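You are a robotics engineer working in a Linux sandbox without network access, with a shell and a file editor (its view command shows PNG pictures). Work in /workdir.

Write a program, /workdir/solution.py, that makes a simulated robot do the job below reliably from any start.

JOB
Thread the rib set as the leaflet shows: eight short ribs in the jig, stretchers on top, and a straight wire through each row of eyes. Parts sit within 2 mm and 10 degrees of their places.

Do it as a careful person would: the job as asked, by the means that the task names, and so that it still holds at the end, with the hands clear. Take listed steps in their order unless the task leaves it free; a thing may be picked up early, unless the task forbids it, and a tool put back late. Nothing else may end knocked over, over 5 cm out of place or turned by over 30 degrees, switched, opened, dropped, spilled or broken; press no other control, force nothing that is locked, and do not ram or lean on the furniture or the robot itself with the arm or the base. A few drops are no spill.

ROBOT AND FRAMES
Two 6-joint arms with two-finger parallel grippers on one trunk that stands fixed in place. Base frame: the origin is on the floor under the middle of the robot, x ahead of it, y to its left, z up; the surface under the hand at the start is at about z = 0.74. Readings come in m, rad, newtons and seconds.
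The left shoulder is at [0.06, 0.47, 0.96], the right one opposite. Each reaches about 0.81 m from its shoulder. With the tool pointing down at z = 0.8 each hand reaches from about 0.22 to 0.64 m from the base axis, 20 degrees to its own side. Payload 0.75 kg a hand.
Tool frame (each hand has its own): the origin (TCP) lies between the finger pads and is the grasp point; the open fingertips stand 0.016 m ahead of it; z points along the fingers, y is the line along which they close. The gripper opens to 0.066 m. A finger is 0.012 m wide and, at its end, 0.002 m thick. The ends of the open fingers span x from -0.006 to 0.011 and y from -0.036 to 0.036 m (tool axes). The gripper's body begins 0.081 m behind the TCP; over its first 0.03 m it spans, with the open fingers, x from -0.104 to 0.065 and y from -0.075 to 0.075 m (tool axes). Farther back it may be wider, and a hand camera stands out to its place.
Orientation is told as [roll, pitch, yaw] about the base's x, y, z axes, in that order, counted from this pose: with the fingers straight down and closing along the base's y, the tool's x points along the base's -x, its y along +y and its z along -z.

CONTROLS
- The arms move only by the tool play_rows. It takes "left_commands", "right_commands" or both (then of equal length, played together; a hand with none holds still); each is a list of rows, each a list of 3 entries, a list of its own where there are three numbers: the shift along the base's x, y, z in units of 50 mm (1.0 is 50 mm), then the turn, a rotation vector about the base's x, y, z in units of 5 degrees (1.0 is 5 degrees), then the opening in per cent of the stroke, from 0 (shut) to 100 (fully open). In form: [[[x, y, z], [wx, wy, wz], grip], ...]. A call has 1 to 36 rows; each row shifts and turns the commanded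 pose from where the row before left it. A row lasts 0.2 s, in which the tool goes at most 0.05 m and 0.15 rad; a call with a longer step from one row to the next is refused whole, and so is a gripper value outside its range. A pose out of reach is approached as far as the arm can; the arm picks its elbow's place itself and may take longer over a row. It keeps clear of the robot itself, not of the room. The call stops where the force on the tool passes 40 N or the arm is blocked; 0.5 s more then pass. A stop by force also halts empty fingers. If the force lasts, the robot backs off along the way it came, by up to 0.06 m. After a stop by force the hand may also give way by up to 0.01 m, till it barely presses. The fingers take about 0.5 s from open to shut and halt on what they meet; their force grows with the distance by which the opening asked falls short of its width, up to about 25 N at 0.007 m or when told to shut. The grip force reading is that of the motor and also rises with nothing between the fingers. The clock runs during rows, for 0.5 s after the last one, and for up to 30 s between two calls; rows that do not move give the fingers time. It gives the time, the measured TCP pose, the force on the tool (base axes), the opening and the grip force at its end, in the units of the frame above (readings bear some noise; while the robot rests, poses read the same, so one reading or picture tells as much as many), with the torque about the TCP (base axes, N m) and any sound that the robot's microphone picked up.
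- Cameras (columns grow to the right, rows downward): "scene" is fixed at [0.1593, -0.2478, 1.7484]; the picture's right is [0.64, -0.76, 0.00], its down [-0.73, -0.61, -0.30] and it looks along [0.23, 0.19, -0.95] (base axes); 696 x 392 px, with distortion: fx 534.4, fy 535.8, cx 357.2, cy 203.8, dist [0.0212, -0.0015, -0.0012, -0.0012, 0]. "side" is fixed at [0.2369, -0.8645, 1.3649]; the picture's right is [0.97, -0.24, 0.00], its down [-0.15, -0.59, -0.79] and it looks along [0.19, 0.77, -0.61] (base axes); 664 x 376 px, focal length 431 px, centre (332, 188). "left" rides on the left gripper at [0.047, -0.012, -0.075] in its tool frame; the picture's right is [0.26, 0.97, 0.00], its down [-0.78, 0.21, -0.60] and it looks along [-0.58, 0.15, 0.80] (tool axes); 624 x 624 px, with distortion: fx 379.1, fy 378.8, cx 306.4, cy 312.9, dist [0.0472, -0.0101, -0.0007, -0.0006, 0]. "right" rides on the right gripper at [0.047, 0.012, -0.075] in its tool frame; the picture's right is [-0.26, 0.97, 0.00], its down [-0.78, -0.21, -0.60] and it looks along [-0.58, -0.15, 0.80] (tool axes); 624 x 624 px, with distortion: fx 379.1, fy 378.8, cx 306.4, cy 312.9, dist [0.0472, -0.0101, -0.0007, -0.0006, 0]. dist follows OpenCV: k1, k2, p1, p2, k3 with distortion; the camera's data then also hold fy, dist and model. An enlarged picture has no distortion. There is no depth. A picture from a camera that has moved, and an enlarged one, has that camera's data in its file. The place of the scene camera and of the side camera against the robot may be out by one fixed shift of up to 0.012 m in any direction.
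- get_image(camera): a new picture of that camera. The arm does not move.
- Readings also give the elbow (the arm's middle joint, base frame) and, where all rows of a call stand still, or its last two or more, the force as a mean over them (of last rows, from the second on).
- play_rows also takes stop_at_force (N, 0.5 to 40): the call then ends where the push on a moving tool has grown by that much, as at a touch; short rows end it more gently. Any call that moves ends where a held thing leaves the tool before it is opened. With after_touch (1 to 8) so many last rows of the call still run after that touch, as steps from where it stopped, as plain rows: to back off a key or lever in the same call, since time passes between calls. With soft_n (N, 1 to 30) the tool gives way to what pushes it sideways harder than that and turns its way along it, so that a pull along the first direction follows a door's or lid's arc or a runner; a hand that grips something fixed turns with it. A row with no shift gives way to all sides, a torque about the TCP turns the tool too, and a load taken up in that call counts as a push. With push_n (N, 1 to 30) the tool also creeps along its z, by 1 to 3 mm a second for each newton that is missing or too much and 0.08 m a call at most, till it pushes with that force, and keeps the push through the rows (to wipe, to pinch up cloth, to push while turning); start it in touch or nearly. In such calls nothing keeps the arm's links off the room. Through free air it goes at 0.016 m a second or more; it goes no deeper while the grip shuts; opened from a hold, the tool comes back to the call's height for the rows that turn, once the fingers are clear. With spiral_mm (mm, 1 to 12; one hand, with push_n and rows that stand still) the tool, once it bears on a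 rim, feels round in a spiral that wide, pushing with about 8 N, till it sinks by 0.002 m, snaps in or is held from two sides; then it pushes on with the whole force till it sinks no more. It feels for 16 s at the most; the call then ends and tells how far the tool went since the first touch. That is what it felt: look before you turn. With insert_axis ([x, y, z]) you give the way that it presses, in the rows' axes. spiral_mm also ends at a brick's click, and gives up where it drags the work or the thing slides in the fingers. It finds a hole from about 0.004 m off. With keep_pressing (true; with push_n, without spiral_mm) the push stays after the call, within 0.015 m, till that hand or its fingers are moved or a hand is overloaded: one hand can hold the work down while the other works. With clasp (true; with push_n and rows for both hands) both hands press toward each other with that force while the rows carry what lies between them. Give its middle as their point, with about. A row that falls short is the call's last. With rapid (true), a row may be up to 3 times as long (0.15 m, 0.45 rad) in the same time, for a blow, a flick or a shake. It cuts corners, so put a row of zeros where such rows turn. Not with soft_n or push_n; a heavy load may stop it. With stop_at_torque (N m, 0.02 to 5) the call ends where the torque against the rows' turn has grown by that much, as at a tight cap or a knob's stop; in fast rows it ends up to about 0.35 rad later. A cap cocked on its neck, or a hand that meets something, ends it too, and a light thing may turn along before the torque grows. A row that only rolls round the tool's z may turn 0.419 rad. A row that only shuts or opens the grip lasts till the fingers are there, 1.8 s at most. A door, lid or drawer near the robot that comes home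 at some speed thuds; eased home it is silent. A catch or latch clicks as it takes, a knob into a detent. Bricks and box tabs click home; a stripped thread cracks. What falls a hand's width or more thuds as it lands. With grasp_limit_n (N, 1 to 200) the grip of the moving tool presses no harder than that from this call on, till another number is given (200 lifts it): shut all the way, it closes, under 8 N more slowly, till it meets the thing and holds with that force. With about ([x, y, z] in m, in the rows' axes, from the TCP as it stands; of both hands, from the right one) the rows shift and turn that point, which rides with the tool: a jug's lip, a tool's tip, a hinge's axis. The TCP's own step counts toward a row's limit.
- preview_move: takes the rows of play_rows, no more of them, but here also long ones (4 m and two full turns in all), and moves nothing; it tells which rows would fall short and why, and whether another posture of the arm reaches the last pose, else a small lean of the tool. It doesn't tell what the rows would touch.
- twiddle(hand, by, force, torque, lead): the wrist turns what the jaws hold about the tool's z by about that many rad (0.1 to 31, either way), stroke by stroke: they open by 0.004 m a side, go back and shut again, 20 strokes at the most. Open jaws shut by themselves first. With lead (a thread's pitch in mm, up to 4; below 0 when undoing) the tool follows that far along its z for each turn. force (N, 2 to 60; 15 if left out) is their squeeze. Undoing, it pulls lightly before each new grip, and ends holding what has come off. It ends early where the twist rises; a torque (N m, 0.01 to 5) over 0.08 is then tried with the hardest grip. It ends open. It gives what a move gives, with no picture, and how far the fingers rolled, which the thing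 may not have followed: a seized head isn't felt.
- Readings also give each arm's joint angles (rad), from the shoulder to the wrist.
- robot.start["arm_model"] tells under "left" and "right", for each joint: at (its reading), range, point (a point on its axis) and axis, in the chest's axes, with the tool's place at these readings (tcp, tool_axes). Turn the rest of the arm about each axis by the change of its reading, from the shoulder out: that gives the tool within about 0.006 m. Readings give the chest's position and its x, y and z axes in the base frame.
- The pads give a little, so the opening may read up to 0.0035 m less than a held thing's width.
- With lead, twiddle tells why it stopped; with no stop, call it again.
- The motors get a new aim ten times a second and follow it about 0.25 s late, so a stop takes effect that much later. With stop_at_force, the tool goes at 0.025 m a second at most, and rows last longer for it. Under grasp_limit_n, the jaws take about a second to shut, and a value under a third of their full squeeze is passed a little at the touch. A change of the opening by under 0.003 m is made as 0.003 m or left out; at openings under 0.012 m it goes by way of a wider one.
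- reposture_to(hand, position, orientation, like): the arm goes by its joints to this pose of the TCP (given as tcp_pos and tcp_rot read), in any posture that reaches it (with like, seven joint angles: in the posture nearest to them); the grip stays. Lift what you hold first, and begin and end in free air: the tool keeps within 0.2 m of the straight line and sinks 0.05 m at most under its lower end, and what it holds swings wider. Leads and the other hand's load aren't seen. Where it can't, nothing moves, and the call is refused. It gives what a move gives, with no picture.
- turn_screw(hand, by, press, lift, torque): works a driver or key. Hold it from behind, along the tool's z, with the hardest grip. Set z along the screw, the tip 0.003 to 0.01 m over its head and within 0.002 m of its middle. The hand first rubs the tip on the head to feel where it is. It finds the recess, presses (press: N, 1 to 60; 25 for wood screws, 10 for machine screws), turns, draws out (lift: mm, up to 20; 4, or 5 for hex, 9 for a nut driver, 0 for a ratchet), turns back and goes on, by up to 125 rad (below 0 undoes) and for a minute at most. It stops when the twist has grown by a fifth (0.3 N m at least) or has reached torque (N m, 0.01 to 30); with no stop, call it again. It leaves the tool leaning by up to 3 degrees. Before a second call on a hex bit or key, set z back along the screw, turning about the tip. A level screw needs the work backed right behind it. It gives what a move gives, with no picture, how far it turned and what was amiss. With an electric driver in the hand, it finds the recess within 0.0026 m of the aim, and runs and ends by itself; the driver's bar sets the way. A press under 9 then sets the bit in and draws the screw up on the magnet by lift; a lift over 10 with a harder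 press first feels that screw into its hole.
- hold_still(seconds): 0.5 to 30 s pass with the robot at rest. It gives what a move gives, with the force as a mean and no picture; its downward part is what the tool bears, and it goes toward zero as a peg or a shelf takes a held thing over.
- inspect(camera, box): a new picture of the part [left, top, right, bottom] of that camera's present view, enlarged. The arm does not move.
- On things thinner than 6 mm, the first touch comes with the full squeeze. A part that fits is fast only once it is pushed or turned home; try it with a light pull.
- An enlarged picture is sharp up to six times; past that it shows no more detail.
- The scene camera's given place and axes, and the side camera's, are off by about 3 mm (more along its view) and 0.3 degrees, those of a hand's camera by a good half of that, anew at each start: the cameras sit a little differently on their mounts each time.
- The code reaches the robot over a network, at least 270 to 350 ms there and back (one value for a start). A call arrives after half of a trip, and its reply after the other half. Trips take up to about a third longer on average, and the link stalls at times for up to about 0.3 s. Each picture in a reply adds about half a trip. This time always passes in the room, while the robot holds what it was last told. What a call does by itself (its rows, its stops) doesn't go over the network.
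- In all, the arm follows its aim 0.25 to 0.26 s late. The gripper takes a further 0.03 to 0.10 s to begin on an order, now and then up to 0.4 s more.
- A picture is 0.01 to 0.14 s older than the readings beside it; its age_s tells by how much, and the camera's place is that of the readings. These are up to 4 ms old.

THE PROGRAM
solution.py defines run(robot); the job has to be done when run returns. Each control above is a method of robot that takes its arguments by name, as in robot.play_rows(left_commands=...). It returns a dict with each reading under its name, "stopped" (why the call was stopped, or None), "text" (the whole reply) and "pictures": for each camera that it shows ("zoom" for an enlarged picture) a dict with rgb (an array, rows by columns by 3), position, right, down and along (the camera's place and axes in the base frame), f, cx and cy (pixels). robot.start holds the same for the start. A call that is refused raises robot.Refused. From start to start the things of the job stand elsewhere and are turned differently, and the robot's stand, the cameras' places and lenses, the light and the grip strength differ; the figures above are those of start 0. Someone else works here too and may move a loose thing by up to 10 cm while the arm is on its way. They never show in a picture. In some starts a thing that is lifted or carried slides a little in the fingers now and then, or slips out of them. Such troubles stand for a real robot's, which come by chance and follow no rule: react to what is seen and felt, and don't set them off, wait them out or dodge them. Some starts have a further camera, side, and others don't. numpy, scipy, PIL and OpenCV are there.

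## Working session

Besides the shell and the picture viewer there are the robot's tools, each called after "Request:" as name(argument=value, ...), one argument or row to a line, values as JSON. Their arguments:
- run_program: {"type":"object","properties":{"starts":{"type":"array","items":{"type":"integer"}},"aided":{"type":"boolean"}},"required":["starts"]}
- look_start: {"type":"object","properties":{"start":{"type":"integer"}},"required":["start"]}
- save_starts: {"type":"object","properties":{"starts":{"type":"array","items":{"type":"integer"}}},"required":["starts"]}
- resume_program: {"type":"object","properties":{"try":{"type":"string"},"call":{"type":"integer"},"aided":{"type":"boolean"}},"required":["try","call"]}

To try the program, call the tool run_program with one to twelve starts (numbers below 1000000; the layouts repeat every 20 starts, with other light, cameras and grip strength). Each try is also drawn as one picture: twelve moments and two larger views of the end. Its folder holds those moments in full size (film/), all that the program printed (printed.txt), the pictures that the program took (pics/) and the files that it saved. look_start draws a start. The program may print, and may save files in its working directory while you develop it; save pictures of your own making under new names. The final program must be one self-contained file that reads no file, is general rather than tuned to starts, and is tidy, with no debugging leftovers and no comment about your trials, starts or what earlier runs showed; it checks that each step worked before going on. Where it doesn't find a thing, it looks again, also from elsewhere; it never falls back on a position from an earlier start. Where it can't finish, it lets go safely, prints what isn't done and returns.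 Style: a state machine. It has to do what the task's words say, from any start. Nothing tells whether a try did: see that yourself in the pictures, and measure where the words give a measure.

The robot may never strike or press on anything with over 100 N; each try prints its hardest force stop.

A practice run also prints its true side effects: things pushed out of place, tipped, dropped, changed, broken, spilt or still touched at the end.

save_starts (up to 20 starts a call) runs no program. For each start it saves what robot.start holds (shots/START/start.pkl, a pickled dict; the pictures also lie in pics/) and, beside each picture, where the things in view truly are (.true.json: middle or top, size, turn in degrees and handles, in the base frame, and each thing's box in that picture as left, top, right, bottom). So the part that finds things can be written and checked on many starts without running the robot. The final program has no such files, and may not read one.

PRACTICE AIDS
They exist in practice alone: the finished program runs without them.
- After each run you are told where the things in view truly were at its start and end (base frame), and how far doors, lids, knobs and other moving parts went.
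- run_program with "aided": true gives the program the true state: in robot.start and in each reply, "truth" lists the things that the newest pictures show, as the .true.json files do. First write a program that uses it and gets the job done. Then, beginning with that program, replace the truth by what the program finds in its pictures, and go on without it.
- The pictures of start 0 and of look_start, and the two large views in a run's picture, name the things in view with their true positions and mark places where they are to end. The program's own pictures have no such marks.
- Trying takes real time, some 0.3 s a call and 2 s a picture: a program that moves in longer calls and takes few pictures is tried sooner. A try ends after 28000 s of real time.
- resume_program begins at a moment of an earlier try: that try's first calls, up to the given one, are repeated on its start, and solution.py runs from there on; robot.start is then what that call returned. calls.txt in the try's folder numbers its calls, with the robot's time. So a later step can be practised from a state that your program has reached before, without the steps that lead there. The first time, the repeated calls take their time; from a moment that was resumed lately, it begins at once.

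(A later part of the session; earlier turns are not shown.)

```bash
cd /workdir; cat src/p3_arm.py
```

```text
# ----------------------------------------------------------------------------------------------------------- arms

DOWN = pose(np.diag([-1.0, 1, -1]))         # the tool at roll, pitch and yaw zero
UPPER_ARM, FOREARM, HAND = np.array([59.55, 0, 300]), 300.0, 199.75
JOINT_LOW, JOINT_HIGH = np.array([-2.9, -1.7, 0.5, -2.9, 0.2, -2.95]), np.array([2.9, 1.19, 2.9, 2.9, 2.1, 2.95])
STROKE, FULL_SQUEEZE = 66.0, 200
FINGERTIPS = [(0, y, FINGER_END) for y in (-36, 36)]
GRIPPER_BODY = [(x, y, -81) for x in (-104, 65) for y in (-75, 75)]
ATTITUDES = [turn("z", yaw) @ turn("x", roll) @ turn("y", lean) @ DOWN
             for yaw in range(0, 360, 30) for roll in (-20, 0, 20) for lean in (0, 15, 30, 45)]
PLATFORM_EDGE, PLATFORM_TOP = 186.0, 833.0  # the robot's own, between the shoulders


def line(start, goal):
    step = rotvec(start[:3, :3].T @ goal[:3, :3])
    return [pose(start[:3, :3] @ Rotation.from_rotvec(step * s).as_matrix(), (1 - s) * start[:3, 3] + s * goal[:3, 3])
            for s in np.linspace(0, 1, 9)]


class Trouble(Exception):
    """A step did not go as planned."""


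class Servo:
    """A Kalman filter for how far the joints rest from their aims: sag, an unknown start and friction."""

    START, FRICTION, LOADED = slice(5, 11), slice(11, 17), 17
    LEAST_STEP = np.array([0.7, 1.2, 1.6, 1.3, 1.8, 1.6]) / 1000    # for which a joint is worth moving

    def __init__(self):
        self.state = np.r_[15, 7, 12, 5, 7, np.zeros(6), 4.5, 13, 7, 2.2, 2.3, 4.7, 9] / 1000
        self.cov = np.diag(np.r_[[0.005] * 5, np.zeros(6), 0.3 * self.state[11:]] ** 2)

    def terms(self, joints, ways, tool, jacobian):
        """The joints' distance from their aims per unit of the state, after they have moved in these ways."""
        terms = np.zeros((6, len(self.state)))
        reach = np.array([np.cos(joints[0]), np.sin(joints[0]), 0]) @ tool[:3, 2]
        terms[1, 0] = np.sin(joints[1] + 0.196)
        terms[1, 1] = terms[2, 2] = np.sin(joints[1] + joints[2])
        terms[2, 3], terms[3:5, 4] = reach, -jacobian[2, 3:5] / HAND
        terms[:, self.FRICTION] = -np.diag(ways)
        terms[1, self.LOADED] = -ways[1] * (terms[1, :2] @ (0.88, 0.41) - 1)
        terms[:, self.START] = np.linalg.solve(jacobian, block_diag(np.eye(3), tool[:3, :3]))
        return terms

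    def restart(self, tool, jacobian, doubt):
        slack = block_diag(np.eye(3), tool[:3, :3].T) @ jacobian * self.state[self.FRICTION] * doubt
        self.state[self.START], self.cov[self.START], self.cov[:, self.START] = 0, 0, 0
        self.cov[self.START, self.START] = slack @ slack.T + spread(1.5 * doubt, 0.003 * doubt)

    def learn(self, terms, lag, moved):
        self.cov[self.START, self.START] += spread(0, 0.001)
        for row, value, noise in zip(terms[moved], lag[moved], 2.5 * self.LEAST_STEP[moved]):
            miss, gain = value - row @ self.state, self.cov @ row
            variance = max(row @ gain + noise ** 2, miss ** 2 / 9)
            self.state += gain * miss / variance
            self.cov -= np.outer(gain, gain) / variance


class Arm:
    """One arm with its camera.  Its poses are those of its own readings."""

    def __init__(self, robot, name):
        self.robot, self.name, self.side = robot, name, 1 if name == "left" else -1
        self.shoulder = np.array([60.0, 470 * self.side, 960])
        axes = [[0.256 * self.side, -0.776, -0.577], [0.967, 0.206 * self.side, 0.152 * self.side], [0, -0.597, 0.802]]
        self.mount = pose(Rotation.from_matrix(axes).as_matrix(), (47.2, -12.5 * self.side, -74.9))
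        self.servo, self.load, self.mate, self.squeeze, self.calibrated = Servo(), None, None, FULL_SQUEEZE, False
        self.read(robot.start)
        self.opening = self.width
        self.rebase(1)

    def read(self, reply):
        rot = Rotation.from_euler("xyz", reply[self.name + "_tcp_rot"]).as_matrix()
        self.tool = pose(rot, 1000 * np.array(reply[self.name + "_tcp_pos"])) @ DOWN
        self.joints = self.solve(self.tool)
        self.width = 1000 * reply[self.name + "_gripper_width"]

    def chain(self, q):
        """The tool's pose and its Jacobian at these joint angles."""
        rot, at, axes, points = np.eye(3), self.shoulder, [], []
        for axis, angle, link in zip((2, 1, 1, 2, 1, 2), q, (0, UPPER_ARM, (0, 0, FOREARM), 0, 0, (0, 0, HAND))):
            axes.append(rot[:, axis])
            points.append(at)
            rot = rot @ spin(axis, angle)
            at = at + rot @ (np.zeros(3) + link)
        return pose(rot, at), np.r_[np.cross(axes, at - np.array(points)).T, np.array(axes).T]

    def solve(self, tool):
        """The joint angles for a pose, with the elbow up; out of reach, the elbow's angle falls below its limit."""
        wrist = tool[:3, 3] - HAND * tool[:3, 2] - self.shoulder
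        upper, crank = np.linalg.norm(UPPER_ARM), np.arctan2(UPPER_ARM[0], UPPER_ARM[2])
        cosine = (wrist @ wrist - upper ** 2 - FOREARM ** 2) / (2 * upper * FOREARM)
        bend = np.arccos(np.clip(cosine, -1, 1)) - max(cosine - 1, 0)
        waist = np.arctan2(wrist[1], wrist[0])
        lift = np.arctan2(np.hypot(*wrist[:2]), wrist[2]) - crank
        lift -= np.arctan2(FOREARM * np.sin(bend), upper + FOREARM * np.cos(bend))
        rest = (spin(2, waist) @ spin(1, lift + bend + crank)).T @ tool[:3, :3]
        return np.array([waist, lift, bend + crank, np.arctan2(rest[1, 2], rest[0, 2]),
                         np.arccos(np.clip(rest[2, 2], -1, 1)), np.arctan2(rest[2, 1], -rest[2, 0])])

    def room(self, *tools):
        """How far the joints stay from their limits at these poses, in rad."""
        return min(np.minimum(q - JOINT_LOW, (JOINT_HIGH - q) * (1, 3, 1, 1, 1, 1)).min() for q in map(self.solve, tools))

    def terms(self, joints, ways):
        return self.servo.terms(joints, ways, *self.chain(joints))

    def aim_for(self, joints, ways):
        return self.chain(joints - self.terms(joints, ways) @ self.servo.state)[0]

    def rebase(self, doubt):
        """Starts afresh from the reading, where the commanded pose is not known."""
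        self.ways = np.zeros(6)
        self.servo.restart(*self.chain(self.joints), doubt)
        self.aim = self.aim_for(self.joints, self.ways)

    def headroom(self, tool):
        """How far the hand and its load pass above the things on the table and above the robot's platform."""
        points = apply(tool, FINGERTIPS + GRIPPER_BODY + (list(self.load.ends()) if self.load else []))
        return (points[:, 2] - np.where(points[:, 0] < PLATFORM_EDGE + 30, PLATFORM_TOP + 25, TABLE + 55)).min()

    def arc(self, goal):
        """Poses along a line in joint space, raised where too low; by way of an upright hand if that leaves more room."""
        start, end, arcs = self.joints, self.solve(goal), []
        upright = [np.array([q[0], 0.15, 1.6, 0, 1.39, np.clip(q[3] + q[5], -2.8, 2.8)]) for q in (start, end)]
        for stops in ([start, end], [start, *upright, end]):
            tools = [self.chain(q)[0] for a, b in zip(stops, stops[1:]) for q in np.linspace(a, b, 25)]
            lifts = np.maximum([-self.headroom(tool) for tool in tools], 0)
            lifts = gaussian_filter1d(maximum_filter1d(lifts, 7), 1.5, mode="nearest")
            arcs.append([shift(z=lift) @ tool for lift, tool in zip(lifts, tools)])
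            if self.room(*arcs[-1]) > -0.05:
                break
        return max(arcs, key=lambda arc: self.room(*arc))

    def timed(self, tools, pace):
        """Joint angles, row by row, along these poses, with a gentle start and end."""
        path = np.array([self.solve(tool) for tool in tools])
        if np.abs(np.diff(path, axis=0)).max() > 1 or path[:, 2].min() < 0.35:
            raise Trouble(f"the {self.name} arm has no way to its goal")
        steps = [to_twist(inverse(a) @ b).reshape(2, 3) for a, b in zip(tools, tools[1:])]
        along = np.r_[0, np.cumsum((np.linalg.norm(steps, axis=2) / (pace, 0.11)).max(1) + 1e-6)]
        ramp = min(3.0, np.sqrt(along[-1]) + 1)
        speed = np.minimum(1, (np.arange(int(np.ceil(along[-1] + ramp))) + 0.5) / ramp)
        parts = np.r_[0, np.cumsum(speed * speed[::-1])]
        return np.array([np.interp(parts * along[-1] / parts[-1], along, angles) for angles in path.T]).T

    def rows_along(self, tools, pace):
        """Command rows along the poses, each aim led ahead of its joint by what sag and friction will take."""
        rows, path = [], self.timed(tools, pace)
        steps = np.diff(path, axis=0)
        trend = steps * (np.abs(steps).sum() / np.maximum(np.abs(steps).sum(1, keepdims=True), 1e-9))
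        for joints, self.ways in zip(path[1:], np.sign(trend) * (np.abs(trend) > Servo.LEAST_STEP)):
            aim = self.aim_for(joints, self.ways)
            move, twist = aim[:3, 3] - self.aim[:3, 3], rotvec(aim[:3, :3] @ self.aim[:3, :3].T)
            count = int(max(np.linalg.norm(move) / 49, np.linalg.norm(twist) / 0.148)) + 1
            move, degrees = np.round(move / count, 1), np.round(np.degrees(twist) / count, 2)   # as the robot takes them
            rows += [[(move / 50).tolist(), (degrees / 5).tolist(), self.percent()]] * count
            self.aim = pose(Rotation.from_rotvec(np.radians(count * degrees)).as_matrix() @ self.aim[:3, :3],
                            self.aim[:3, 3] + count * move)
        return rows

    def percent(self):
        return float(np.clip(100 * self.opening / STROKE, 0, 100))

    def play(self, rows):
        for first in range(0, len(rows), 36):
            reply = self.robot.play_rows(grasp_limit_n=self.squeeze, **{self.name + "_commands": rows[first:first + 36]})
            self.read(reply)
            self.mate.read(reply)
            if self.load and self.width < self.load.least_width:
                self.load, fault = None, "its load has slipped out"
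            else:
                fault = reply["stopped"] or ("out of reach" in reply["text"] and "out of reach")
            if fault:
                self.rebase(2)
                raise Trouble(f"the {self.name} arm has stopped: {fault}")

    def drive(self, rows, free):
        """Plays the rows.  Only a move in free air teaches the servo model."""
        self.play(rows)
        if free:
            self.servo.learn(self.terms(self.joints, self.ways), self.joints - self.solve(self.aim), self.ways != 0)

    def move(self, *goals, pace=36.0, free=True):
        """Goes straight through the goals at `pace` mm a row."""
        legs = [line(start, goal) for start, goal in zip((self.tool, *goals), goals)]
        self.drive([row for leg in legs for row in self.rows_along(leg, pace)], free)

    def travel(self, goal, opening=None):
        """Rises clear of the table's things, sets the opening, crosses to above the goal and comes down on it."""
        arc = self.arc(goal)
        self.timed(arc, 36)
        rows = self.rows_along(line(self.tool, arc[0]), 30) if arc[0][2, 3] > self.tool[2, 3] + 2 else []
        self.opening = self.opening if opening is None else opening
        if arc[-1][2, 3] > goal[2, 3] + 5:
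            rows += self.rows_along(arc, 36) + self.rows_along(line(arc[-1], goal), 24)
        else:
            rows += self.rows_along(arc[:-1] + [goal], 36)
        self.drive(rows, True)

    def miss(self, goal):
        error = to_twist(inverse(goal) @ self.tool)
        return np.linalg.norm(error[:3]), np.linalg.norm(error[3:])

    def settle(self, goal, mm=1.3, rad=0.007):
        for _ in range(4):
            if np.all(np.less(self.miss(goal), (mm, rad))):
                break
            self.move(goal, pace=8)

    def grip(self, opening):
        self.opening = opening
        self.play([[[0, 0, 0], [0, 0, 0], self.percent()]])

    def let_go(self):
        self.load = None
        self.grip(14)
        self.squeeze = FULL_SQUEEZE
        self.move(shift(z=15) @ self.tool, pace=10)

    def set_down(self):
        """Lowers the load to just over the things on the table, and lets go."""
        height = apply(self.tool, self.load.ends())[:, 2].min() - TABLE
        self.move(shift(z=min(35 - height, 0)) @ self.tool, pace=10, free=False)
        self.let_go()

    def view(self, picture=None):
        picture = picture or self.robot.get_image(camera=self.name)["pictures"][self.name]
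        camera = inverse(self.mount)
        view = View(picture, self.tool @ self.mount, [(hand_mask(round(self.width * 2) / 2), camera)])
        view.arm, view.joints = self, self.joints
        return view

    def sees(self, tool, points):
        """Which of the points lie well within the camera's view, and between or above the open fingers."""
        points = apply(inverse(tool @ self.mount), points)
        rays = points @ self.mount[:3, :3].T
        aside = self.mount[1, 3] + rays[:, 1] / np.maximum(rays[:, 2], 1e-3) * (FINGER_END - self.mount[2, 3])
        free = (np.abs(aside) < (0 if self.load else 29)) | (rays[:, 0] > -0.3 * rays[:, 2])
        return free & (np.abs(points[:, :2]).max(1) < 0.74 * points[:, 2])

    def calibrate(self, view):
        """Finds where the camera really sits, from the open fingers in its picture."""
        view.hidden, camera = [], inverse(self.mount)
        fit = Fit(Shape(finger_solids(self.width, FINGER) + knuckle_solids(self.width)), [(view, camera)], np.eye(4),
                  carry(self.mount, spread((1.2, 1.2, 2.5), 0.003)))
        self.calibrated = fit.share > 0.7
        if self.calibrated:
            self.mount = inverse(camera @ fit.pose)
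        return self.calibrated


# ------------------------------------------------------------------------------------------------------- the atlas

class Thing:
    """The jig or a holder.  `rest` is its rough pose, and `stay` counts the places at which it has been found."""

    def __init__(self, name, shape, tint, half_size, cover=None):
        self.name, self.shape, self.tint, self.half_size = name, shape, tint, half_size
        self.bare = Shape([(corners, stuff) for corners, _, stuff in shape.solids if stuff != MASK])
        self.cover = cover or self.bare
        self.rest, self.stay, self.wander = None, 0, 0.0

    def place_by(self, colours):
        """Takes a new rough pose from a colour map, and tells whether that shows one."""
        score, rest = colours.find(self.tint, *self.half_size)
        if score > 0.45:
            self.rest, self.stay, self.wander = rest, self.stay + 1, 100.0
        return score > 0.45

    def disturb(self, mm):
        """Allows for its having slid about this far."""
        self.wander += mm ** 2


class Sighting:
    """A thing as an arm sees it in one posture, and how the arm's unknown errors would shift it."""

    FIXED = np.r_[[0.015] * 3, [0.025] * 3, [1.0] * 3, [0.005] * 3, [1.5] * 3, [0.004] * 3]
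    SMOOTH = np.r_[0.001, 0.002, 0.002, 0.003, 0.003, 0.003, [0.3] * 3, [0.001] * 3]
    SCALE = np.array([0.7, 0.4, 0.4, 0.7, 0.6, 1.2])
    SLIDE, SEAT, TABLE_HEIGHT = spread((1, 1, 0), (0, 0, 0.004)), spread(0.3, 0.001), spread((0, 0, 3), 0)

    def __init__(self, thing, arm, joints):
        tool, jacobian = arm.chain(joints)
        back = inverse(thing.rest)
        moving = np.c_[adjoint(back @ shift(*tool[:3, 3])) @ jacobian, adjoint(back @ tool)]
        self.fixed = np.c_[moving, adjoint(back @ shift(*arm.shoulder))] * self.FIXED
        self.smooth, self.posture = moving * self.SMOOTH, joints / self.SCALE
        self.arm, self.thing, self.stay, self.wander = arm, thing, thing.stay, thing.wander

    def shared(self, other):
        cov = self.TABLE_HEIGHT.copy()
        if other.arm is self.arm:
            alike = np.exp(-0.5 * np.sum((self.posture - other.posture) ** 2))
            cov += self.fixed @ other.fixed.T + alike * self.smooth @ other.smooth.T
        if other.thing is self.thing and other.stay == self.stay:
            cov += self.SEAT + self.SLIDE * min(self.wander, other.wander)
        return cov


class Atlas:
    """A Gaussian process over all sightings: it tells where a thing stands by an arm's readings, in any posture."""

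    SURE = 6.0          # the doubt up to which a hand may go close

    def __init__(self):
        self.sightings, self.cov, self.values = [], np.zeros((0, 0)), np.zeros(0)

    def links(self, sighting):
        return np.hstack([np.zeros((6, 0))] + [sighting.shared(other) for other in self.sightings])

    def expect(self, thing, arm, joints):
        """The thing's pose by this arm's readings, and its covariance in the thing's own frame."""
        sighting = Sighting(thing, arm, joints)
        links, cov = self.links(sighting), sighting.shared(sighting)
        gain = cho_solve(self.factor, links.T).T if self.sightings else links
        return thing.rest @ from_twist(gain @ self.values), cov - gain @ links.T

    def add(self, thing, arm, joints, place, cov):
        sighting = Sighting(thing, arm, joints)
        links = self.links(sighting)
        self.cov = np.block([[self.cov, links.T], [links, sighting.shared(sighting) + cov]])
        self.values = np.r_[self.values, to_twist(inverse(thing.rest) @ place)]
        self.factor = cho_factor(self.cov)
        self.sightings.append(sighting)

    def goal(self, thing, arm, relative):
        """The reading at which the arm's tool truly has this pose in the thing's frame."""
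        joints = arm.solve(thing.rest @ relative)
        for _ in range(2):
            goal = self.expect(thing, arm, joints)[0] @ relative
            joints = arm.solve(goal)
        return goal

    def hand(self, thing, arm):
        """The tool's true pose in the thing's frame."""
        return inverse(self.expect(thing, arm, arm.joints)[0]) @ arm.tool

    def doubt(self, thing, arm, joints):
        """About how many mm the thing may stand from where this arm expects it."""
        return np.sqrt(np.trace(self.expect(thing, arm, joints)[1][:3, :3]))

    def sight(self, thing, view):
        """Fits the thing in a hand's view and learns from that.  Gives the thing's pose to the camera, or None."""
        place, cov = self.expect(thing, view.arm, view.joints)
        frame, near_hand = inverse(view.place) @ place, inverse(place) @ view.arm.chain(view.joints)[0]
        unsure, fits = self.doubt(thing, view.arm, view.joints) > self.SURE, []
        for slide in (0, 4, 8, 12) if unsure else (0, 4):
            doubt = 1.5 * cov + carry(near_hand, spread(0.4, 0.002)) + Sighting.SLIDE * slide ** 2
            fits.append(Fit(thing.shape, [(view, frame)], np.eye(4), doubt, seed=slide))
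            if fits[-1].share > 0.65 + 0.1 * unsure and fits[-1].weakest > 0.45:
                break
        fit = max(fits, key=lambda fit: fit.share)
        moved = np.linalg.norm((fit.pose @ near_hand - near_hand)[:3, 3])
        least = (80, 0.62, 0.37) if unsure else (40, 0.55, 0.3 if moved > 4 else 0)
        if np.any(np.less((fit.count, fit.share, fit.weakest), least)):
            return None
        noise = np.linalg.inv(fit.info + np.linalg.inv(spread(50, 0.2))) + carry(near_hand, spread(0.12, 0.0008))
        step = to_twist(fit.pose)
        if step @ np.linalg.solve(cov + noise, step) > 30:
            thing.disturb(np.hypot(moved, step[5] / 0.004))
        self.add(thing, view.arm, view.joints, place @ fit.pose, noise)
        return frame @ fit.pose
```

```bash
cd /workdir; cat src/p4_parts.py
```

```text
# -------------------------------------------------------------------------------------------------------- the parts

class Part:
    """A rib or a wire.  It lies at `place` in the frame of `thing`, or a hand holds it at `in_tool`."""

    KNOWN = spread((1, 0.5, 0.5), (0.06, 0.003, 0.003))      # the doubt of a place that has been seen before

    def __init__(self, thing, place):
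        self.thing, self.place, self.in_tool, self.mishaps = thing, place, None, 0

    @classmethod
    def grip(cls, x, lean):
        """The tool's pose on a part, with the camera toward the part's -x and the wrist leaning that way."""
        return shift(x) @ turn("y", -lean) @ DOWN @ shift(-PAD_MIDDLE, 0, cls.depth - FINGER_END)

    def ends(self):
        return apply(self.in_tool, [(-self.half_length, 0, 0), (self.half_length, 0, 0)])

    def hold(self):
        """Where along the part the pads hold it."""
        return apply(inverse(self.in_tool), (PAD_MIDDLE, 0, FINGER_END - self.depth))[0]

    def pinch(self, in_tool):
        """Takes the part, which lay at this pose between the open fingers, to where closing them brings it."""
        self.in_tool = in_tool
        along, at = in_tool[:3, 0] * (1, 0, 1), apply(in_tool, (self.hold(), 0, 0)) * (1, 0, 1)
        along /= np.linalg.norm(along)
        self.in_tool = pose(np.c_[along, (0, 1, 0), np.cross(along, (0, 1, 0))], at - self.hold() * along)

    def fit(self, sights, doubt=KNOWN):
        """Corrects the part's axis from views paired with its thing's pose, and tells whether they show the part."""
        fit = Fit(self.shape, sights, self.place, doubt, [(self.thing.bare, np.eye(4))], self.marks)
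        change, seen = inverse(self.place) @ fit.pose, fit.count > 15 and fit.share > 0.4
        if seen:
            self.place = self.place @ from_twist(np.r_[change[:3, 3], np.cross((1, 0, 0), change[:3, 0])])
        return seen

    def fit_along(self, sights):
        """Corrects the place along the part, and tells whether the views show enough for that."""
        offsets = [self.offset(view, frame @ self.place, [(self.thing.cover, frame)]) for view, frame in sights]
        offsets = [offset for offset in offsets if offset is not None]
        if offsets and abs(np.mean(offsets)) > self.coarseness:
            self.place = self.place @ shift(np.mean(offsets))
        return bool(offsets)


class Rib(Part):
    name, shape, mask, marks, offset = "rib", RIB, RIB_MASK, Edges, staticmethod(joint_gap)
    half_length, depth, least_width, squeeze = -RIB_TIP, 6.0, 0.6, FULL_SQUEEZE
    coarseness, play = 1.8, spread((1, 0.3, 2), (0.04, 0.02, 0.01))     # along it in a picture, and between the pads

    @classmethod
    def laying_grip(cls, lean):
        """Takes rod and stretcher together, which keeps the rib upright and its near end in the camera's view."""
        return cls.grip(-70 + 0.25 * lean, lean)

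    @classmethod
    def find(cls, thing, seat, sights):
        """The rib that slanting views show at or near a seat, either way round, or None."""
        for way in (0, 180):
            rib = cls(thing, seat @ turn("z", way))
            if not rib.fit(sights, spread((1, 1.2, 2), (0.06, 0.015, 0.008))):
                continue
            (dark, wide), (far_dark, far_wide) = rib.bands(sights)
            if min(dark, far_dark) > 0.15 and wide > far_wide:      # the stretcher makes the near half the wider
                rib.fit_along(sights)
                return rib
        return None

    def bands(self, sights):
        """The darkness and width of the near and the far half, as a mean over the views that show both."""
        bands = [[dark_band(view, frame @ self.place, half * np.arange(10, 108, 3), [(self.thing.cover, frame)])
                  for half in (-1, 1)] for view, frame in sights]
        return np.mean([both for both in bands if np.isfinite(both).all()] or [np.zeros((2, 2))], axis=0)

    def seated(self, slot, within=(3.5, 1.6, 2.0)):
        stations = np.array([(-100, 0, 0), (120, 0, 0)])
        misses = apply(inverse(jig_seat(slot)) @ self.place, stations) - stations
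        return bool(np.all(np.abs(misses) < within))


class Wire(Part):
    """A wire goes in with its -x end ahead."""

    name, shape, mask, marks = "wire", None, WIRE_MASK, Ridges
    half_length, depth, least_width, squeeze = WIRE_END, 4.0, -1.0, 3
    coarseness, play = 0.0, spread((1, 0.15, 0.2), (0.002, 0.04, 0.001))
    HOLD = 18.0         # behind the middle, so that the wire's weight is over the comb when the fingers let go
    FED = WIRE_END + HOLD - 11      # the tip's depth in the comb when the fingers have come up to it
    ENTRY = [(7, 2, 3), (9, 10, -3), (13, 5, -0.7)]     # depth, dip and sway, which work the tip to the groove's floor

    @staticmethod
    def offset(view, place, others):
        for way in sorted((1, -1), key=lambda way: np.linalg.norm(apply(place, (way * WIRE_END, 0, 0)))):
            past = wire_end(view, place, way, others)
            if past is not None:
                return way * past
        return None

    @classmethod
    def find(cls, thing, seat, sights):
        """The wire that the views show at or near a seat, or None."""
        wire = cls(thing, seat)
        found = wire.fit(sights, spread((1, 1.5, 0.8), (0.01, 0.004, 0.012))) and wire.fit_along(sights)
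        return wire if found else None

    @staticmethod
    def pusher(lean, side, depth=11.0):
        """The pose at which the outer face of a shut finger stands upright against the wire's +x end."""
        face = FINGER_THICKNESS + depth * np.tan(np.radians(FINGER_SLOPE))
        return (shift(WIRE_END) @ turn("x", lean) @ turn("y", FINGER_SLOPE) @ turn("z", 90 * side) @ DOWN
                @ shift(-PAD_MIDDLE, -face * side, depth - FINGER_END))


def jig_seat(slot):
    return shift(0, JIG_SLOTS[slot], JIG_SEAT)


def wire_seat(row):
    x, top = COMBS[row]
    return shift(x, 0, top - GROOVE_DEPTH + WIRE_RADIUS) @ turn("z", -90)


def feeding(row, hold, roll, depth, rise, dip=0.0, aside=0.0):
    """The pose of a wire that is held at `hold`, with its tip `depth` into a comb and the hold `rise` over the groove.

    The tip lies on the groove's floor, or is turned `dip` under it about the pads, between which the wire can pivot.
    """
    length = WIRE_END + hold
    return (wire_seat(row) @ shift(length + COMB_END - depth, aside, rise) @ pose(spin(1, -rise / length))
            @ turn("x", roll) @ pose(spin(1, -dip / length)) @ shift(-hold))
```

```bash
cd /workdir; cat src/p5_bench.py; cat tmp/exp2.py; cat tmp/f.py
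```

```text
# -------------------------------------------------------------------------------------------------------- the bench

class Bench:
    """The two arms and the things on the table, with the ways to move, look and grasp that the job needs."""

    def __init__(self, robot):
        self.robot, self.atlas = robot, Atlas()
        self.setbacks, self.chance = 0, np.random.default_rng(0)
        self.left, self.right = self.arms = Arm(robot, "left"), Arm(robot, "right")
        self.left.mate, self.right.mate = self.right, self.left
        self.jig = Thing("jig", jig_shape(), "metal", (160, 105), COMB_MASK)
        self.rack = Thing("rib holder", rack_shape(), "wood", (150, 102.5))
        self.wire_rack = Thing("wire holder", wire_rack_shape(), "wood", (115, 37.5))

    def free_arms(self):
        return [arm for arm in self.arms if not arm.load]

    def whim(self, *shape):
        """Noise that grows with the setbacks in a row, so that a step is not tried in the same way again."""
        return min(self.setbacks, 3) * self.chance.uniform(-1, 1, shape)

    def park(self, *arms):
        for arm in arms:
            spot = shift(290, 470 * arm.side, 960) @ DOWN
            if arm.miss(spot)[0] > 30:
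                arm.travel(spot)

    def visit(self, arm, thing, relative, opening=None):
        """Sends the other arm aside and this one to a pose that is given in a thing's frame."""
        self.make_sure(arm, thing, relative)
        self.park(arm.mate)
        arm.travel(self.atlas.goal(thing, arm, relative), opening)

    def ease(self, arm, thing, *poses):
        """How comfortably an arm holds these poses in a thing's frame; below zero it can't."""
        clearance = min(apply(relative, GRIPPER_BODY)[:, 2].min() for relative in poses) - 25
        return min(arm.room(*[thing.rest @ relative for relative in poses]), clearance / 100, 0.4)

    def ease_of_taking(self, arm, part, grip):
        above = self.ease(arm, part.thing, part.place @ grip @ shift(z=-55))
        return min(self.ease(arm, part.thing, part.place @ grip), above + 0.1)

    # ----------------------------------------------------------------------------------------------------- looking

    def vantage(self, arms, thing, spots, targets):
        """An arm and an easy pose that put its camera at one of the spots, the earlier the better, to see the targets."""
        options, spots = [], self.whim(len(spots), 3) * (10, 10, 4) + spots
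        ranks = np.arange(len(spots)) + 4 * self.whim(len(spots))
        for arm, (rank, spot), attitude in itertools.product(arms, zip(ranks, spots), ATTITUDES):
            relative = shift(*spot) @ attitude @ shift(*-arm.mount[:3, 3])
            ease = self.ease(arm, thing, relative)
            if ease > 0.03 and (not arm.load or arm.headroom(thing.rest @ relative) > 0):
                way = np.abs(arm.solve(thing.rest @ relative) - arm.joints).max()
                options.append((min(ease, 0.25) - 0.01 * rank - 0.03 * way, arm, relative))
        if not options:
            raise Trouble(f"no hand can look at that part of the {thing.name}")
        return max(options, key=lambda option: option[0] + 2 * option[1].sees(option[2], targets).mean())[1:]

    def look_from(self, arm, thing, relative):
        arm.travel(self.atlas.goal(thing, arm, relative), None if arm.load else STROKE)
        return arm.view()

    def guesses(self, thing):
        """Yields once for the thing's last known place, then for each place that a search of the table suggests."""
        if thing.rest is not None:
            yield
        self.park(*self.arms)
        fixed = [name for name in self.robot.start["pictures"] if name not in ("left", "right")]
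        views = [View(self.robot.get_image(camera=name)["pictures"][name]) for name in fixed]
        arms = sorted(self.free_arms(), key=lambda arm: arm.side, reverse=thing is self.rack)
        for (x, y, z), arm in itertools.product(((330, 150, 1030), (430, 330, 1030)), arms):
            self.park(arm.mate)
            arm.travel(shift(x, y * arm.side, z) @ DOWN, STROKE)
            views.append(arm.view())
            if thing.place_by(ColourMap(views)):
                yield

    def slant(self, thing, arms, sides):
        """A slanting view of all that lies in a thing, from one of these sides, and the thing's pose to the camera."""
        length, width = thing.half_size
        targets = list(itertools.product(np.linspace(-0.8, 0.8, 5) * length, np.linspace(-0.8, 0.8, 5) * width, [20]))
        spots = [(x, side * (width + 75), 225) for x in (0, -60) for side in sides]
        arm, relative = self.vantage(arms, thing, spots, targets)
        self.park(arm.mate)
        view = self.look_from(arm, thing, relative)
        return view, self.locate(thing, view)

    def overview(self, thing, arms):
        """A slanting view of a thing, wherever that stands now."""
        for _ in self.guesses(thing):
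            with contextlib.suppress(Trouble):
                return self.slant(thing, arms, (1, -1))
        raise Trouble(f"the {thing.name} is not to be found")

    def overviews(self, thing, arms):
        """Slanting views from both sides, where they can be had: together they tell a raised part from a shifted one."""
        sights = [self.overview(thing, arms)]
        with contextlib.suppress(Trouble):
            sights.append(self.slant(thing, self.free_arms(), [-np.sign(inverse(sights[0][1])[1, 3])]))
        return sights

    def make_sure(self, arm, thing, relative):
        """Lets an arm look at a thing from afar, if it knows too little to go to this pose."""
        if self.atlas.doubt(thing, arm, arm.solve(thing.rest @ relative)) > Atlas.SURE:
            self.overview(thing, [arm])

    def locate(self, thing, view):
        frame = self.atlas.sight(thing, view)
        if frame is None:
            raise Trouble(f"the {thing.name} is not where it was")
        return frame

    def expected(self, thing, view):
        return inverse(view.place) @ self.atlas.expect(thing, view.arm, view.joints)[0]

    def ribs_in(self, thing, seats, arms):
        """The rib at each of these seats, or None."""
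        sights = self.overviews(thing, arms)
        return [Rib.find(thing, seat, sights) for seat in seats]

    # ---------------------------------------------------------------------------------------------------- grasping

    def aim_at(self, part, sights, doubt=Part.KNOWN):
        if not part.fit(sights, doubt):
            raise Trouble(f"the {part.name} is not where it was")

    def take(self, arm, part, grip):
        self.visit(arm, part.thing, part.place @ grip @ shift(z=-55), STROKE)
        view = arm.view()
        self.aim_at(part, [(view, self.locate(part.thing, view))])
        self.close_on(arm, part, grip)
        part.thing.disturb(1)

    def close_on(self, arm, part, grip):
        arm.grip(15)
        goal = self.atlas.goal(part.thing, arm, part.place @ grip)
        arm.move(goal @ shift(z=-14), goal, pace=14)
        arm.settle(goal, 2, 0.012)
        view = arm.view()
        self.atlas.sight(part.thing, view)
        part.fit([(view, self.expected(part.thing, view))])
        arm.settle(self.atlas.goal(part.thing, arm, part.place @ grip), 1.5, 0.012)
        arm.squeeze = part.squeeze
        arm.grip(0)
        if arm.width < part.least_width:
            raise Trouble(f"the fingers missed the {part.name}")
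        arm.load = part
        part.pinch(inverse(self.atlas.hand(part.thing, arm)) @ part.place)

    def inspect_load(self, arm):
        """Checks how the held part has sunk or turned between the pads, and gives that view with the part masked."""
        part, view, camera, hold = arm.load, arm.view(), inverse(arm.mount), shift(arm.load.hold())
        combs = [(COMB_MASK, inverse(self.atlas.hand(self.jig, arm)))]
        fit = Fit(part.shape, [(view, camera)], part.in_tool, carry(hold, part.play), combs, part.marks)
        if fit.count > 10 and fit.share < 0.4:
            raise Trouble(f"the {part.name} does not show between the fingers")
        change = to_twist(inverse(part.in_tool @ hold) @ fit.pose @ hold) * (0, 0, 1, 0, 1, 1)
        change[4] -= np.clip(change[4], -0.025, 0.025)      # what the view can't tell from its own error
        part.in_tool = part.in_tool @ hold @ from_twist(change) @ inverse(hold)
        view.hidden.append((part.mask, camera @ fit.pose))
        return view

    def holding(self, arm, place):
        """The reading at which the arm holds its load at this place in the jig's frame."""
        return self.atlas.goal(self.jig, arm, place @ inverse(arm.load.in_tool))

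    def put_back(self, arm):
        """Lays the load down gently where it was taken from."""
        part = arm.load
        above, down = (shift(z=z) @ part.place @ inverse(part.in_tool) for z in (30, 0))
        self.park(arm.mate)
        if self.atlas.sight(part.thing, self.look_from(arm, part.thing, above)) is None:
            with contextlib.suppress(Trouble):
                self.overview(part.thing, [arm])
            self.atlas.sight(part.thing, self.look_from(arm, part.thing, above))
        self.lower(arm, part.thing, down)
        arm.let_go()

    def lower(self, arm, thing, relative):
        """Lines the hand up over a pose in a thing's frame, and brings it down slowly."""
        above = self.atlas.goal(thing, arm, shift(z=13) @ relative)
        arm.move(above, pace=8)
        arm.settle(above)
        arm.move(self.atlas.goal(thing, arm, shift(z=-0.3) @ relative), pace=3, free=False)
        thing.disturb(0.3)

class Exp(Job):
    def __init__(s,r):
        super().__init__(r); s.cyc=[0,0]; s.err=0; s.rng=np.random.default_rng(int(abs(r.start['left_tcp_pos'][0])*1e4)); s.mode=s.rng.integers(4); s.forced=False
        mv=s.right.move
        def move(*g,**k):
            mv(*g,**k)
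            if s.inserted and s.right.load:
                W=[w for w in _H.calls[-1][2].get('truth') or [] if w['name']=='straight wire']
                if W:
                    w=min(W,key=lambda w:np.linalg.norm(np.array(w['centre'])*1e3-s.right.tool[:3,3]))
                    _log('  TIP %.1f top %.1f'%tuple(np.array(w['foot_top_z'])*1e3-740-(COMBS[s.row][1]-GROOVE_DEPTH)),w['yaw'])
        s.right.move=move
    def feeding(s,depth,rise=3.0,dip=0.0,aside=0.0):
        return super().feeding(depth,rise,dip,aside+(s.err if 0<depth<31 else 0))
    def feed_wire(s):
        c=s.cyc[s.row]; s.cyc[s.row]+=1
        s.err=[1.5,-1.5][c] if c<2 else 0
        _log('EXP','D',s.err,'row',s.row,'roll',s.roll)
        r=super().feed_wire()
        return r if c>=2 else s.withdraw_wire
    def check_wire(s):
        r=super().check_wire()
        if not s.forced and s.row==s.mode%2:
            if s.mode<2 or s.threaded[s.row]:
                s.forced=True; _log('FORCED DRAW',s.mode); s.threaded[s.row]=False; s.inserted=s.keep; s.part.mishaps=3; return s.survey
        return r
    def release_wire(s):
        s.keep=s.inserted; return super().release_wire()
def _main(robot): Exp(robot).run()
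import re,sys,glob,pickle
sys.path.insert(0,'/workdir')
from dv import *
for d in sorted(glob.glob('runs/%s_start*'%sys.argv[1])):
    cur=None; start,calls=pickle.load(open(d+'/calls.pkl','rb'))
    for l in open(d+'/log.txt'):
        w=l.split()
        if ' EXP ' in l:
            if cur: print(cur)
            cur='%s %4s %s %4s r%s roll%3s:'%(d[-2:],w[0],w[3],w[4],w[6],w[8]); first=True; row=int(w[6])
        elif cur and ' TIP ' in l:
            if first:
                T=calls[int(w[0])-1][2]['truth']; jig=[x for x in T if x['name']=='threading jig'][0]
                J=shift(*(np.array(jig['centre'])*1e3))@turn('z',jig['yaw']+90)
                ws=[apply(inverse(J),np.array(x['centre'])*1e3) for x in T if x['name']=='straight wire']
                c=min(ws,key=lambda c:np.hypot(c[0]-COMBS[row][0],c[1]+200))
                cur+=' depth %3.0f lat %2.0f |'%(c[1]+110+96,c[0]-COMBS[row][0]); first=False
            cur+=' %.0f'%(float(w[3])+.01)
        elif cur and 'PRINT Setback' in l and len(cur)<100: cur+=' ['+' '.join(w[5:7])+']'
    if cur: print(cur)
```

```bash
cd /workdir; python3 tmp/f.py 013 | cut -c1-130; cat src/harness.py
```

```text
36  207 D  1.5 r0 roll 10: depth   8 lat  5 | 4 2 0 0 0 0 0 0 2
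36  245 D -1.5 r0 roll 10: depth   8 lat  1 | 0 0 0 0 0 0 0 0 2
36  283 D    0 r0 roll 10: depth   9 lat  3 | 3 0 0 0 0 0 0 0 0 0 [rib seems] [rib is] [rib is]
36  449 D    0 r0 roll 15: depth   8 lat  2 | 0 0 0 0 0 1 0 1
36  511 D  1.5 r1 roll -5: depth   8 lat  0 | -0 -0 -0 -0 -0 -0 1 -0 2
36  547 D -1.5 r1 roll -5: depth   7 lat -2 | 1 -0 -0 -0 1 -0 -0 -0 1
36  584 D    0 r1 roll -5: depth   8 lat  0 | -0 -0 -0 -0 1 1 -0 -0
37  279 D  1.5 r0 roll  0: depth   7 lat  5 | 1 2 0 0 0 0 0 0 1
37  316 D -1.5 r0 roll  0: depth   8 lat  2 | 1 0 0 0 0 0 0 0 2
37  354 D    0 r0 roll  0: depth   8 lat  4 | 4 0 0 0 0 0 0 0
37  444 D  1.5 r1 roll-10: depth   7 lat -1 | -0 -0 -0 1 1 -0 -0 -0 1
37  482 D -1.5 r1 roll-10: depth   7 lat -2 | 1 -0 -0 -0 -0 -0 -0 1 2
37  519 D    0 r1 roll-10: depth   8 lat -1 | 1 -0 -0 -0 -0 -0 -0 -0 2
37  575 D    0 r1 roll-10: depth   8 lat -1 | 2 -0 -0 -0 -0 -0 1 -0 [jig is]
38  203 D  1.5 r0 roll 15: depth   7 lat  6 | 0 4 0 0 0 0 0 0 2
38  242 D -1.5 r0 roll 15: depth   8 lat  1 | 0 0 0 0 0 0 0 0 2
38  281 D    0 r0 roll 15: depth   9 lat  6 | 6 6 5 3 3 3 3 3 [wire has] [wire has] 2
38  354 D    0 r0 roll 15: depth   9 lat  1 | 0 0 0 0 0 0 0 0
38  415 D  1.5 r1 roll-10: depth   7 lat -1 | 2 -0 -0 1 -0 1 -0 1 3
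38  456 D -1.5 r1 roll-10: depth   7 lat -4 | 3 -0 -0 1 1 -0 1 -0 2
38  493 D    0 r1 roll-10: depth   7 lat -2 | -0 -0 -0 1 -0 1 -0 1 1
38  549 D    0 r1 roll-10: depth   7 lat -2 | 2 -0 -0 -0 -0 -0 -0 -0
39  198 D  1.5 r0 roll 30: depth   8 lat  4 | 3 0 0 0 0 0 0 0 2
39  239 D -1.5 r0 roll 30: depth   7 lat  2 | 0 0 0 0 0 0 0 0 1
39  277 D    0 r0 roll 30: depth   7 lat  3 | 1 0 0 0 0 0 0 0
39  343 D  1.5 r1 roll  0: depth   8 lat  6 | 4 3 -0 -0 1 -0 -0 1 2
39  381 D -1.5 r1 roll  0: depth   8 lat  1 | -0 -0 -0 -0 1 -0 -0 -0 1
39  420 D    0 r1 roll  0: depth   9 lat  2 | -0 -0 -0 -0 -0 -0 -0 -0 1 -1
39  515 D    0 r1 roll  0: depth   7 lat  1 | -0 -0 -0 -0 1 -0 -0 -0
40  244 D  1.5 r0 roll  0: depth   6 lat  6 | 3 2 0 0 1 0 0 0 2
40  281 D -1.5 r0 roll  0: depth   8 lat  1 | 0 0 0 0 0 0 0 0 2
40  318 D    0 r0 roll  0: depth   7 lat  4 | 4 1 0 0 0 0 0 0 6 [right arm]
40  362 D    0 r0 roll  0: [wire does]
40  368 D    0 r0 roll  0: [wire does] [rib seems] [rib is] [rib is] [rib is] [rib is] [rib is]
41  220 D  1.5 r0 roll 10: depth   6 lat  6 | 3 4 0 0 0 0 0 0 1
41  259 D -1.5 r0 roll 10: depth   9 lat  3 | 4 0 0 0 0 0 0 0 4
41  301 D    0 r0 roll 10: depth   8 lat  6 | 4 1 0 0 0 0 0 0
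41  389 D  1.5 r1 roll -5: depth   7 lat  0 | -0 -0 -0 -0 -0 -0 -0 -0 2
41  429 D -1.5 r1 roll -5: depth   8 lat -3 | 3 -0 -0 -0 1 -0 1 1 1
41  466 D    0 r1 roll -5: depth   8 lat -2 | -0 -0 -0 -0 1 -0 1 -0 1 2
41  565 D    0 r1 roll -5: depth   7 lat -1 | 2 -0 -0 -0 -0 1 -0 1
42  212 D  1.5 r0 roll 35: depth   8 lat  5 | 3 0 0 1 0 0 0 0 1
42  252 D -1.5 r0 roll 35: depth   7 lat  0 | 0 0 0 0 0 0 0 0 0
42  289 D    0 r0 roll 35: depth   8 lat  1 | 0 0 0 0 0 0 0 0
42  354 D  1.5 r1 roll  0: depth   9 lat  5 | 3 4 -0 -0 1 -2 [right arm] -2 [wire is] [wire is] [wire is]
43  196 D  1.5 r0 roll 15: depth  10 lat  4 | 4 0 0 0 0 0 0 0 2
43  237 D -1.5 r0 roll 15: depth   9 lat  1 | 0 0 0 0 0 0 0 0 0
43  274 D    0 r0 roll 15: depth  11 lat  2 | 1 0 0 0 0 0 0 0
43  338 D  1.5 r1 roll-10: depth   8 lat  0 | -0 -0 -0 -0 1 -0 -0 1 2
43  374 D -1.5 r1 roll-10: depth   8 lat -2 | 2 -0 -0 -0 -0 1 1 -0 2
43  410 D    0 r1 roll-10: depth   7 lat -1 | -0 -0 -0 -0 -0 1 -0 -0 3
43  466 D    0 r1 roll-10: depth   9 lat -1 | -0 -0 -0 1 -0 -0 -0 1
44  237 D  1.5 r0 roll  0: depth   7 lat  5 | 2 1 0 0 0 0 0 0 4
44  275 D -1.5 r0 roll  0: depth   8 lat  4 | 6 0 0 0 0 0 0 0 4
44  314 D    0 r0 roll  0: depth   8 lat  5 | 1 2 0 0 0 0 0 0
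44  375 D  1.5 r1 roll-10: depth   8 lat  0 | -0 -0 -0 -0 -0 1 -0 -0 1
44  419 D -1.5 r1 roll-10: depth   7 lat -2 | 1 -0 -0 1 -0 1 1 -0 2
44  459 D    0 r1 roll-10: depth   5 lat -2 | -0 -0 -0 1 1 1 1 1 [right arm] -0 [rib seems] [wire is]
45  198 D  1.5 r0 roll 25: depth   9 lat  6 | 3 4 0 0 0 0 0 0 1
45  235 D -1.5 r0 roll 25: depth   9 lat  2 | 2 0 0 0 0 0 0 0 1
45  272 D    0 r0 roll 25: depth   9 lat  2 | 2 0 0 0 1 0 0 0
45  362 D  1.5 r1 roll  0: depth   8 lat  4 | 3 1 -0 -0 -0 -0 -0 -0 2
45  399 D -1.5 r1 roll  0: depth   6 lat  1 | -0 -0 -0 -0 -0 1 -0 1 3
45  436 D    0 r1 roll  0: depth   7 lat  2 | -0 -0 -0 -0 1 -0 1 1 1
45  491 D    0 r1 roll  0: depth   7 lat  3 | 3 -0 -0 -0 -0 -0 -0 -0
46  298 D  1.5 r0 roll  5: depth   6 lat  4 | 0 0 0 0 0 0 0 0 3
46  337 D -1.5 r0 roll  5: depth   7 lat  2 | 2 0 0 0 0 0 0 0 1
46  374 D    0 r0 roll  5: depth   9 lat  2 | 2 0 0 0 0 0 0 0
46  441 D  1.5 r1 roll -5: depth   8 lat -1 | -0 -0 -0 1 -0 -0 -0 -0 1
46  480 D -1.5 r1 roll -5: depth   9 lat -4 | 4 -0 -0 -0 -0 -0 -0 -0 2
46  518 D    0 r1 roll -5: depth   8 lat -1 | -0 -0 -0 -0 -0 -0 1 -0 [right arm] -0 [wire is] [wire is]
47  204 D  1.5 r0 roll 25: depth   8 lat  4 | 3 0 0 0 0 0 0 0 1
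47  242 D -1.5 r0 roll 25: depth   8 lat  0 | 0 0 0 0 0 0 0 0 2
47  279 D    0 r0 roll 25: depth  10 lat  2 | 2 0 0 0 0 0 0 0
47  340 D  1.5 r1 roll -5: depth   7 lat -1 | -0 -0 -0 -0 1 1 -0 -0 3
47  378 D -1.5 r1 roll -5: depth   8 lat -3 | 2 -0 -0 -0 -0 -0 -0 -0 3
47  414 D    0 r1 roll -5: depth   7 lat -1 | -0 -0 -0 -0 -0 -0 -0 -0 1
47  471 D    0 r1 roll -5: depth   6 lat -1 | -0 -0 -0 -0 -0 -0 -0 -0


# ===================================================================== DEVELOPMENT HARNESS (not in the final program)
import pickle as _pk, time as _tm, sys as _sys, traceback as _tb
np.set_printoptions(precision=2, suppress=True, linewidth=200)
class _H:
    calls=[]; n=0; t=0; t0=0; f=None; overlays=True
def _log(*a):
    if _H.f is None: _H.f=open('log.txt','w')
    print('%4d %6.1f'%(_H.n,_H.t),*a,file=_H.f,flush=True)
def _tw(x): return '['+' '.join('%.2f'%v for v in x[:3])+' |'+' '.join('%.1f'%(v*1e3) for v in x[3:])+']'
class _Spy:
    def __init__(s,robot): s._r=robot; s.start=robot.start; s.Refused=robot.Refused
    def __getattr__(s,name):
        fn=getattr(s._r,name)
        def call(**k):
            _H.n+=1
            r=fn(**k); _H.t=r.get('time',_H.t)
            _H.calls.append((name,k,{a:(b if a!='pictures' else {c:{x:y for x,y in p.items() if x!='rgb'} for c,p in b.items()}) for a,b in r.items()}))
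            _truth(r)
            if name=='play_rows':
                h='left' if 'left_commands' in k else 'right'; rows=k[h+'_commands']
                snd=[l for l in r['text'].split('\n') if any(w in l.lower() for w in('sound','heard','thud','click'))]
                _log('  rows',h[0],len(rows),'w %.1f'%(r[h+'_gripper_width']*1e3),'ff',r[h+'_finger_force'],'F',r[h+'_contact_force'],r['stopped'] or '',*snd)
            return r
        return call
def _wrap(cls,name,after):
    orig=getattr(cls,name)
    def f(self,*a,**k):
        r=orig(self,*a,**k); after(self,r,*a,**k); return r
    f.__name__=name; setattr(cls,name,f)
def _tag(self,r,*a,**k): self.n=_H.n; self.fits=[]
_wrap(View,'__init__',_tag)
def _overlay(view):
    im=np.clip(255*(view.rgb/255.)**.7,0,255).astype(np.uint8)
    for j,f in enumerate(view.fits):
        n=0
        for part,frame in f.found:
            w=f.weights[n:n+len(part)];n+=len(part)
            if part.view is view:
                for (u,v),ww in zip(view.project(apply(frame@f.pose,part.points)),w): cv2.circle(im,(int(u*16),int(v*16)),14,((0,255,0) if f.shape and len(f.shape.solids)>8 else (0,200,255)) if ww>.3 else (255,0,0),-1,cv2.LINE_AA,4)
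    cv2.imwrite('o%04d_%s.jpg'%(view.n,view.arm.name[0] if view.arm else 's'),im[:,:,::-1],[cv2.IMWRITE_JPEG_QUALITY,88])
def _fit(self,r,shape,sights,guess,cov,others=(),kind=None,seed=0):
    names={id(v):k for k,v in globals().items() if isinstance(v,Shape)}
    x=to_twist(inverse(guess)@self.pose)
    _log('  fit',names.get(id(shape),len(shape.solids) if shape else 'wire'),'n',self.count,'share %.2f weak %.2f'%(self.share,self.weakest),_tw(x),'sd',_tw(np.sqrt(np.diag(self.cov))) if self.count else '')
    if self.count and _H.overlays:
        for v,_ in sights: v.fits.append(self); _overlay(v)
_wrap(Fit,'__init__',_fit)
_wrap(Arm,'move',lambda s,r,*g,**k:_log('  move',s.name[0],'at',np.round(s.tool[:3,3]),'miss',_tw(to_twist(inverse(g[-1])@s.tool)),'q',s.joints))
_wrap(Arm,'travel',lambda s,r,g,*a,**k:_log('  travel',s.name[0],'at',np.round(s.tool[:3,3]),'miss',_tw(to_twist(inverse(g)@s.tool)),'q',s.joints))
def _we(*a):
    r=_wire_end(*a); _log('  wire_end',a[2],r); return r
_wire_end=wire_end; wire_end=_we
_wrap(Atlas,'sight',lambda s,r,t,v,*a,**k:_log('  sight',t.name,'ok' if r is not None else 'FAILED'))
def _ft(*a):
    r=joint_gap(*a); _log('  gap',r)
    return r
Rib.offset=staticmethod(_ft)
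_wrap(Rib,'bands',lambda p,r,s:_log('  bands',r.ravel()))
def _pts(p): return [(-115,0,0),(135,0,0)] if p.name=='rib' else [(-110,0,0),(110,0,0)]
def _load(s,r,arm):
    p=arm.load; h=s.atlas.hand(s.jig,arm)@p.in_tool
    _log('  load in jig', apply(h,_pts(p)).ravel(),'roll %.1f'%np.degrees(h[2,1]))
_wrap(Bench,'inspect_load',_load)
_wrap(Part,'fit',lambda p,r,*a,**k:_log('  part',p.name,apply(p.place,_pts(p)).ravel(),'roll %.1f'%np.degrees(p.place[2,1])))
_wrap(Rib,'seated',lambda p,r,k,**kw:_log('  DOWN' if kw else '  SEATED',k,r,(apply(inverse(jig_seat(k))@p.place,[(-100,0,0),(120,0,0)])-[(-100,0,0),(120,0,0)]).ravel()))
_wrap(Bench,'make_sure',lambda s,r,a,t,rel:_log('  doubt',a.name[0],t.name,'%.1f'%s.atlas.doubt(t,a,a.solve(t.rest@rel))))
_wrap(Thing,'place_by',lambda t,r,c:_log('  PLACE',t.name,r,None if t.rest is None else (t.rest[:2,3],heading(t.rest))))
_wrap(Job,'watch_wire',lambda s,r,arm:_log('  WATCH',arm.name[0],r,apply(inverse(wire_seat(s.row))@s.part.place,[(-110,0,0),(110,0,0)]).ravel()))
_wrap(Part,'fit_along',lambda w,r,*a:_log('  ALONG',r,apply(w.place,(0,0,0))))
_T={}
def _truth(r):
    for k,x in enumerate(r.get('truth') or []):
        c=np.array(x.get('centre',x.get('top',[0,0,0])))*1e3; L=_T.setdefault(x['name'],[])
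        if not any(np.abs(c-o).max()<1.5 for o in L):
            L.append(c); _log('    TRUTH',x['name'],c,x.get('yaw'),np.round(np.array(x.get('size',[0]))*1e3))
def _state(name):
    orig=getattr(Job,name)
    def f(self):
        _log('STATE',name,'slot',self.slot,[(a.name[0],round(float(g[0,3])),round(float(np.degrees(np.arcsin(g[0,2]))))) for a,g in (self.route or [])],'real %.0f'%(_tm.time()-_H.t0)); return orig(self)
    f.__name__=name; setattr(Job,name,f)
import inspect as _in
for _n,_f in list(vars(Job).items()):
    if _in.isfunction(_f) and list(_in.signature(_f).parameters)==['self'] and _n not in('run','overhang','carry_on'): _state(_n)
_print=print
def print(*a,**k):
    _print(*a,**k)
    if 'file' not in k: _log('PRINT',*a)
def _main(robot): Job(robot).run()
def run(robot):
    _H.t0=_tm.time(); _H.calls=[]; _H.n=0; _H.f=None; _T.clear(); _truth(robot.start)
    try: _main(_Spy(robot))
    except Exception:
        _log(_tb.format_exc()); _print(_tb.format_exc()[-900:])
    _pk.dump(({k:v for k,v in robot.start.items() if k!='pictures'},_H.calls),open('calls.pkl','wb'))
    _print('calls',_H.n,'time',_H.t,'real %.0f'%(_tm.time()-_H.t0))
```

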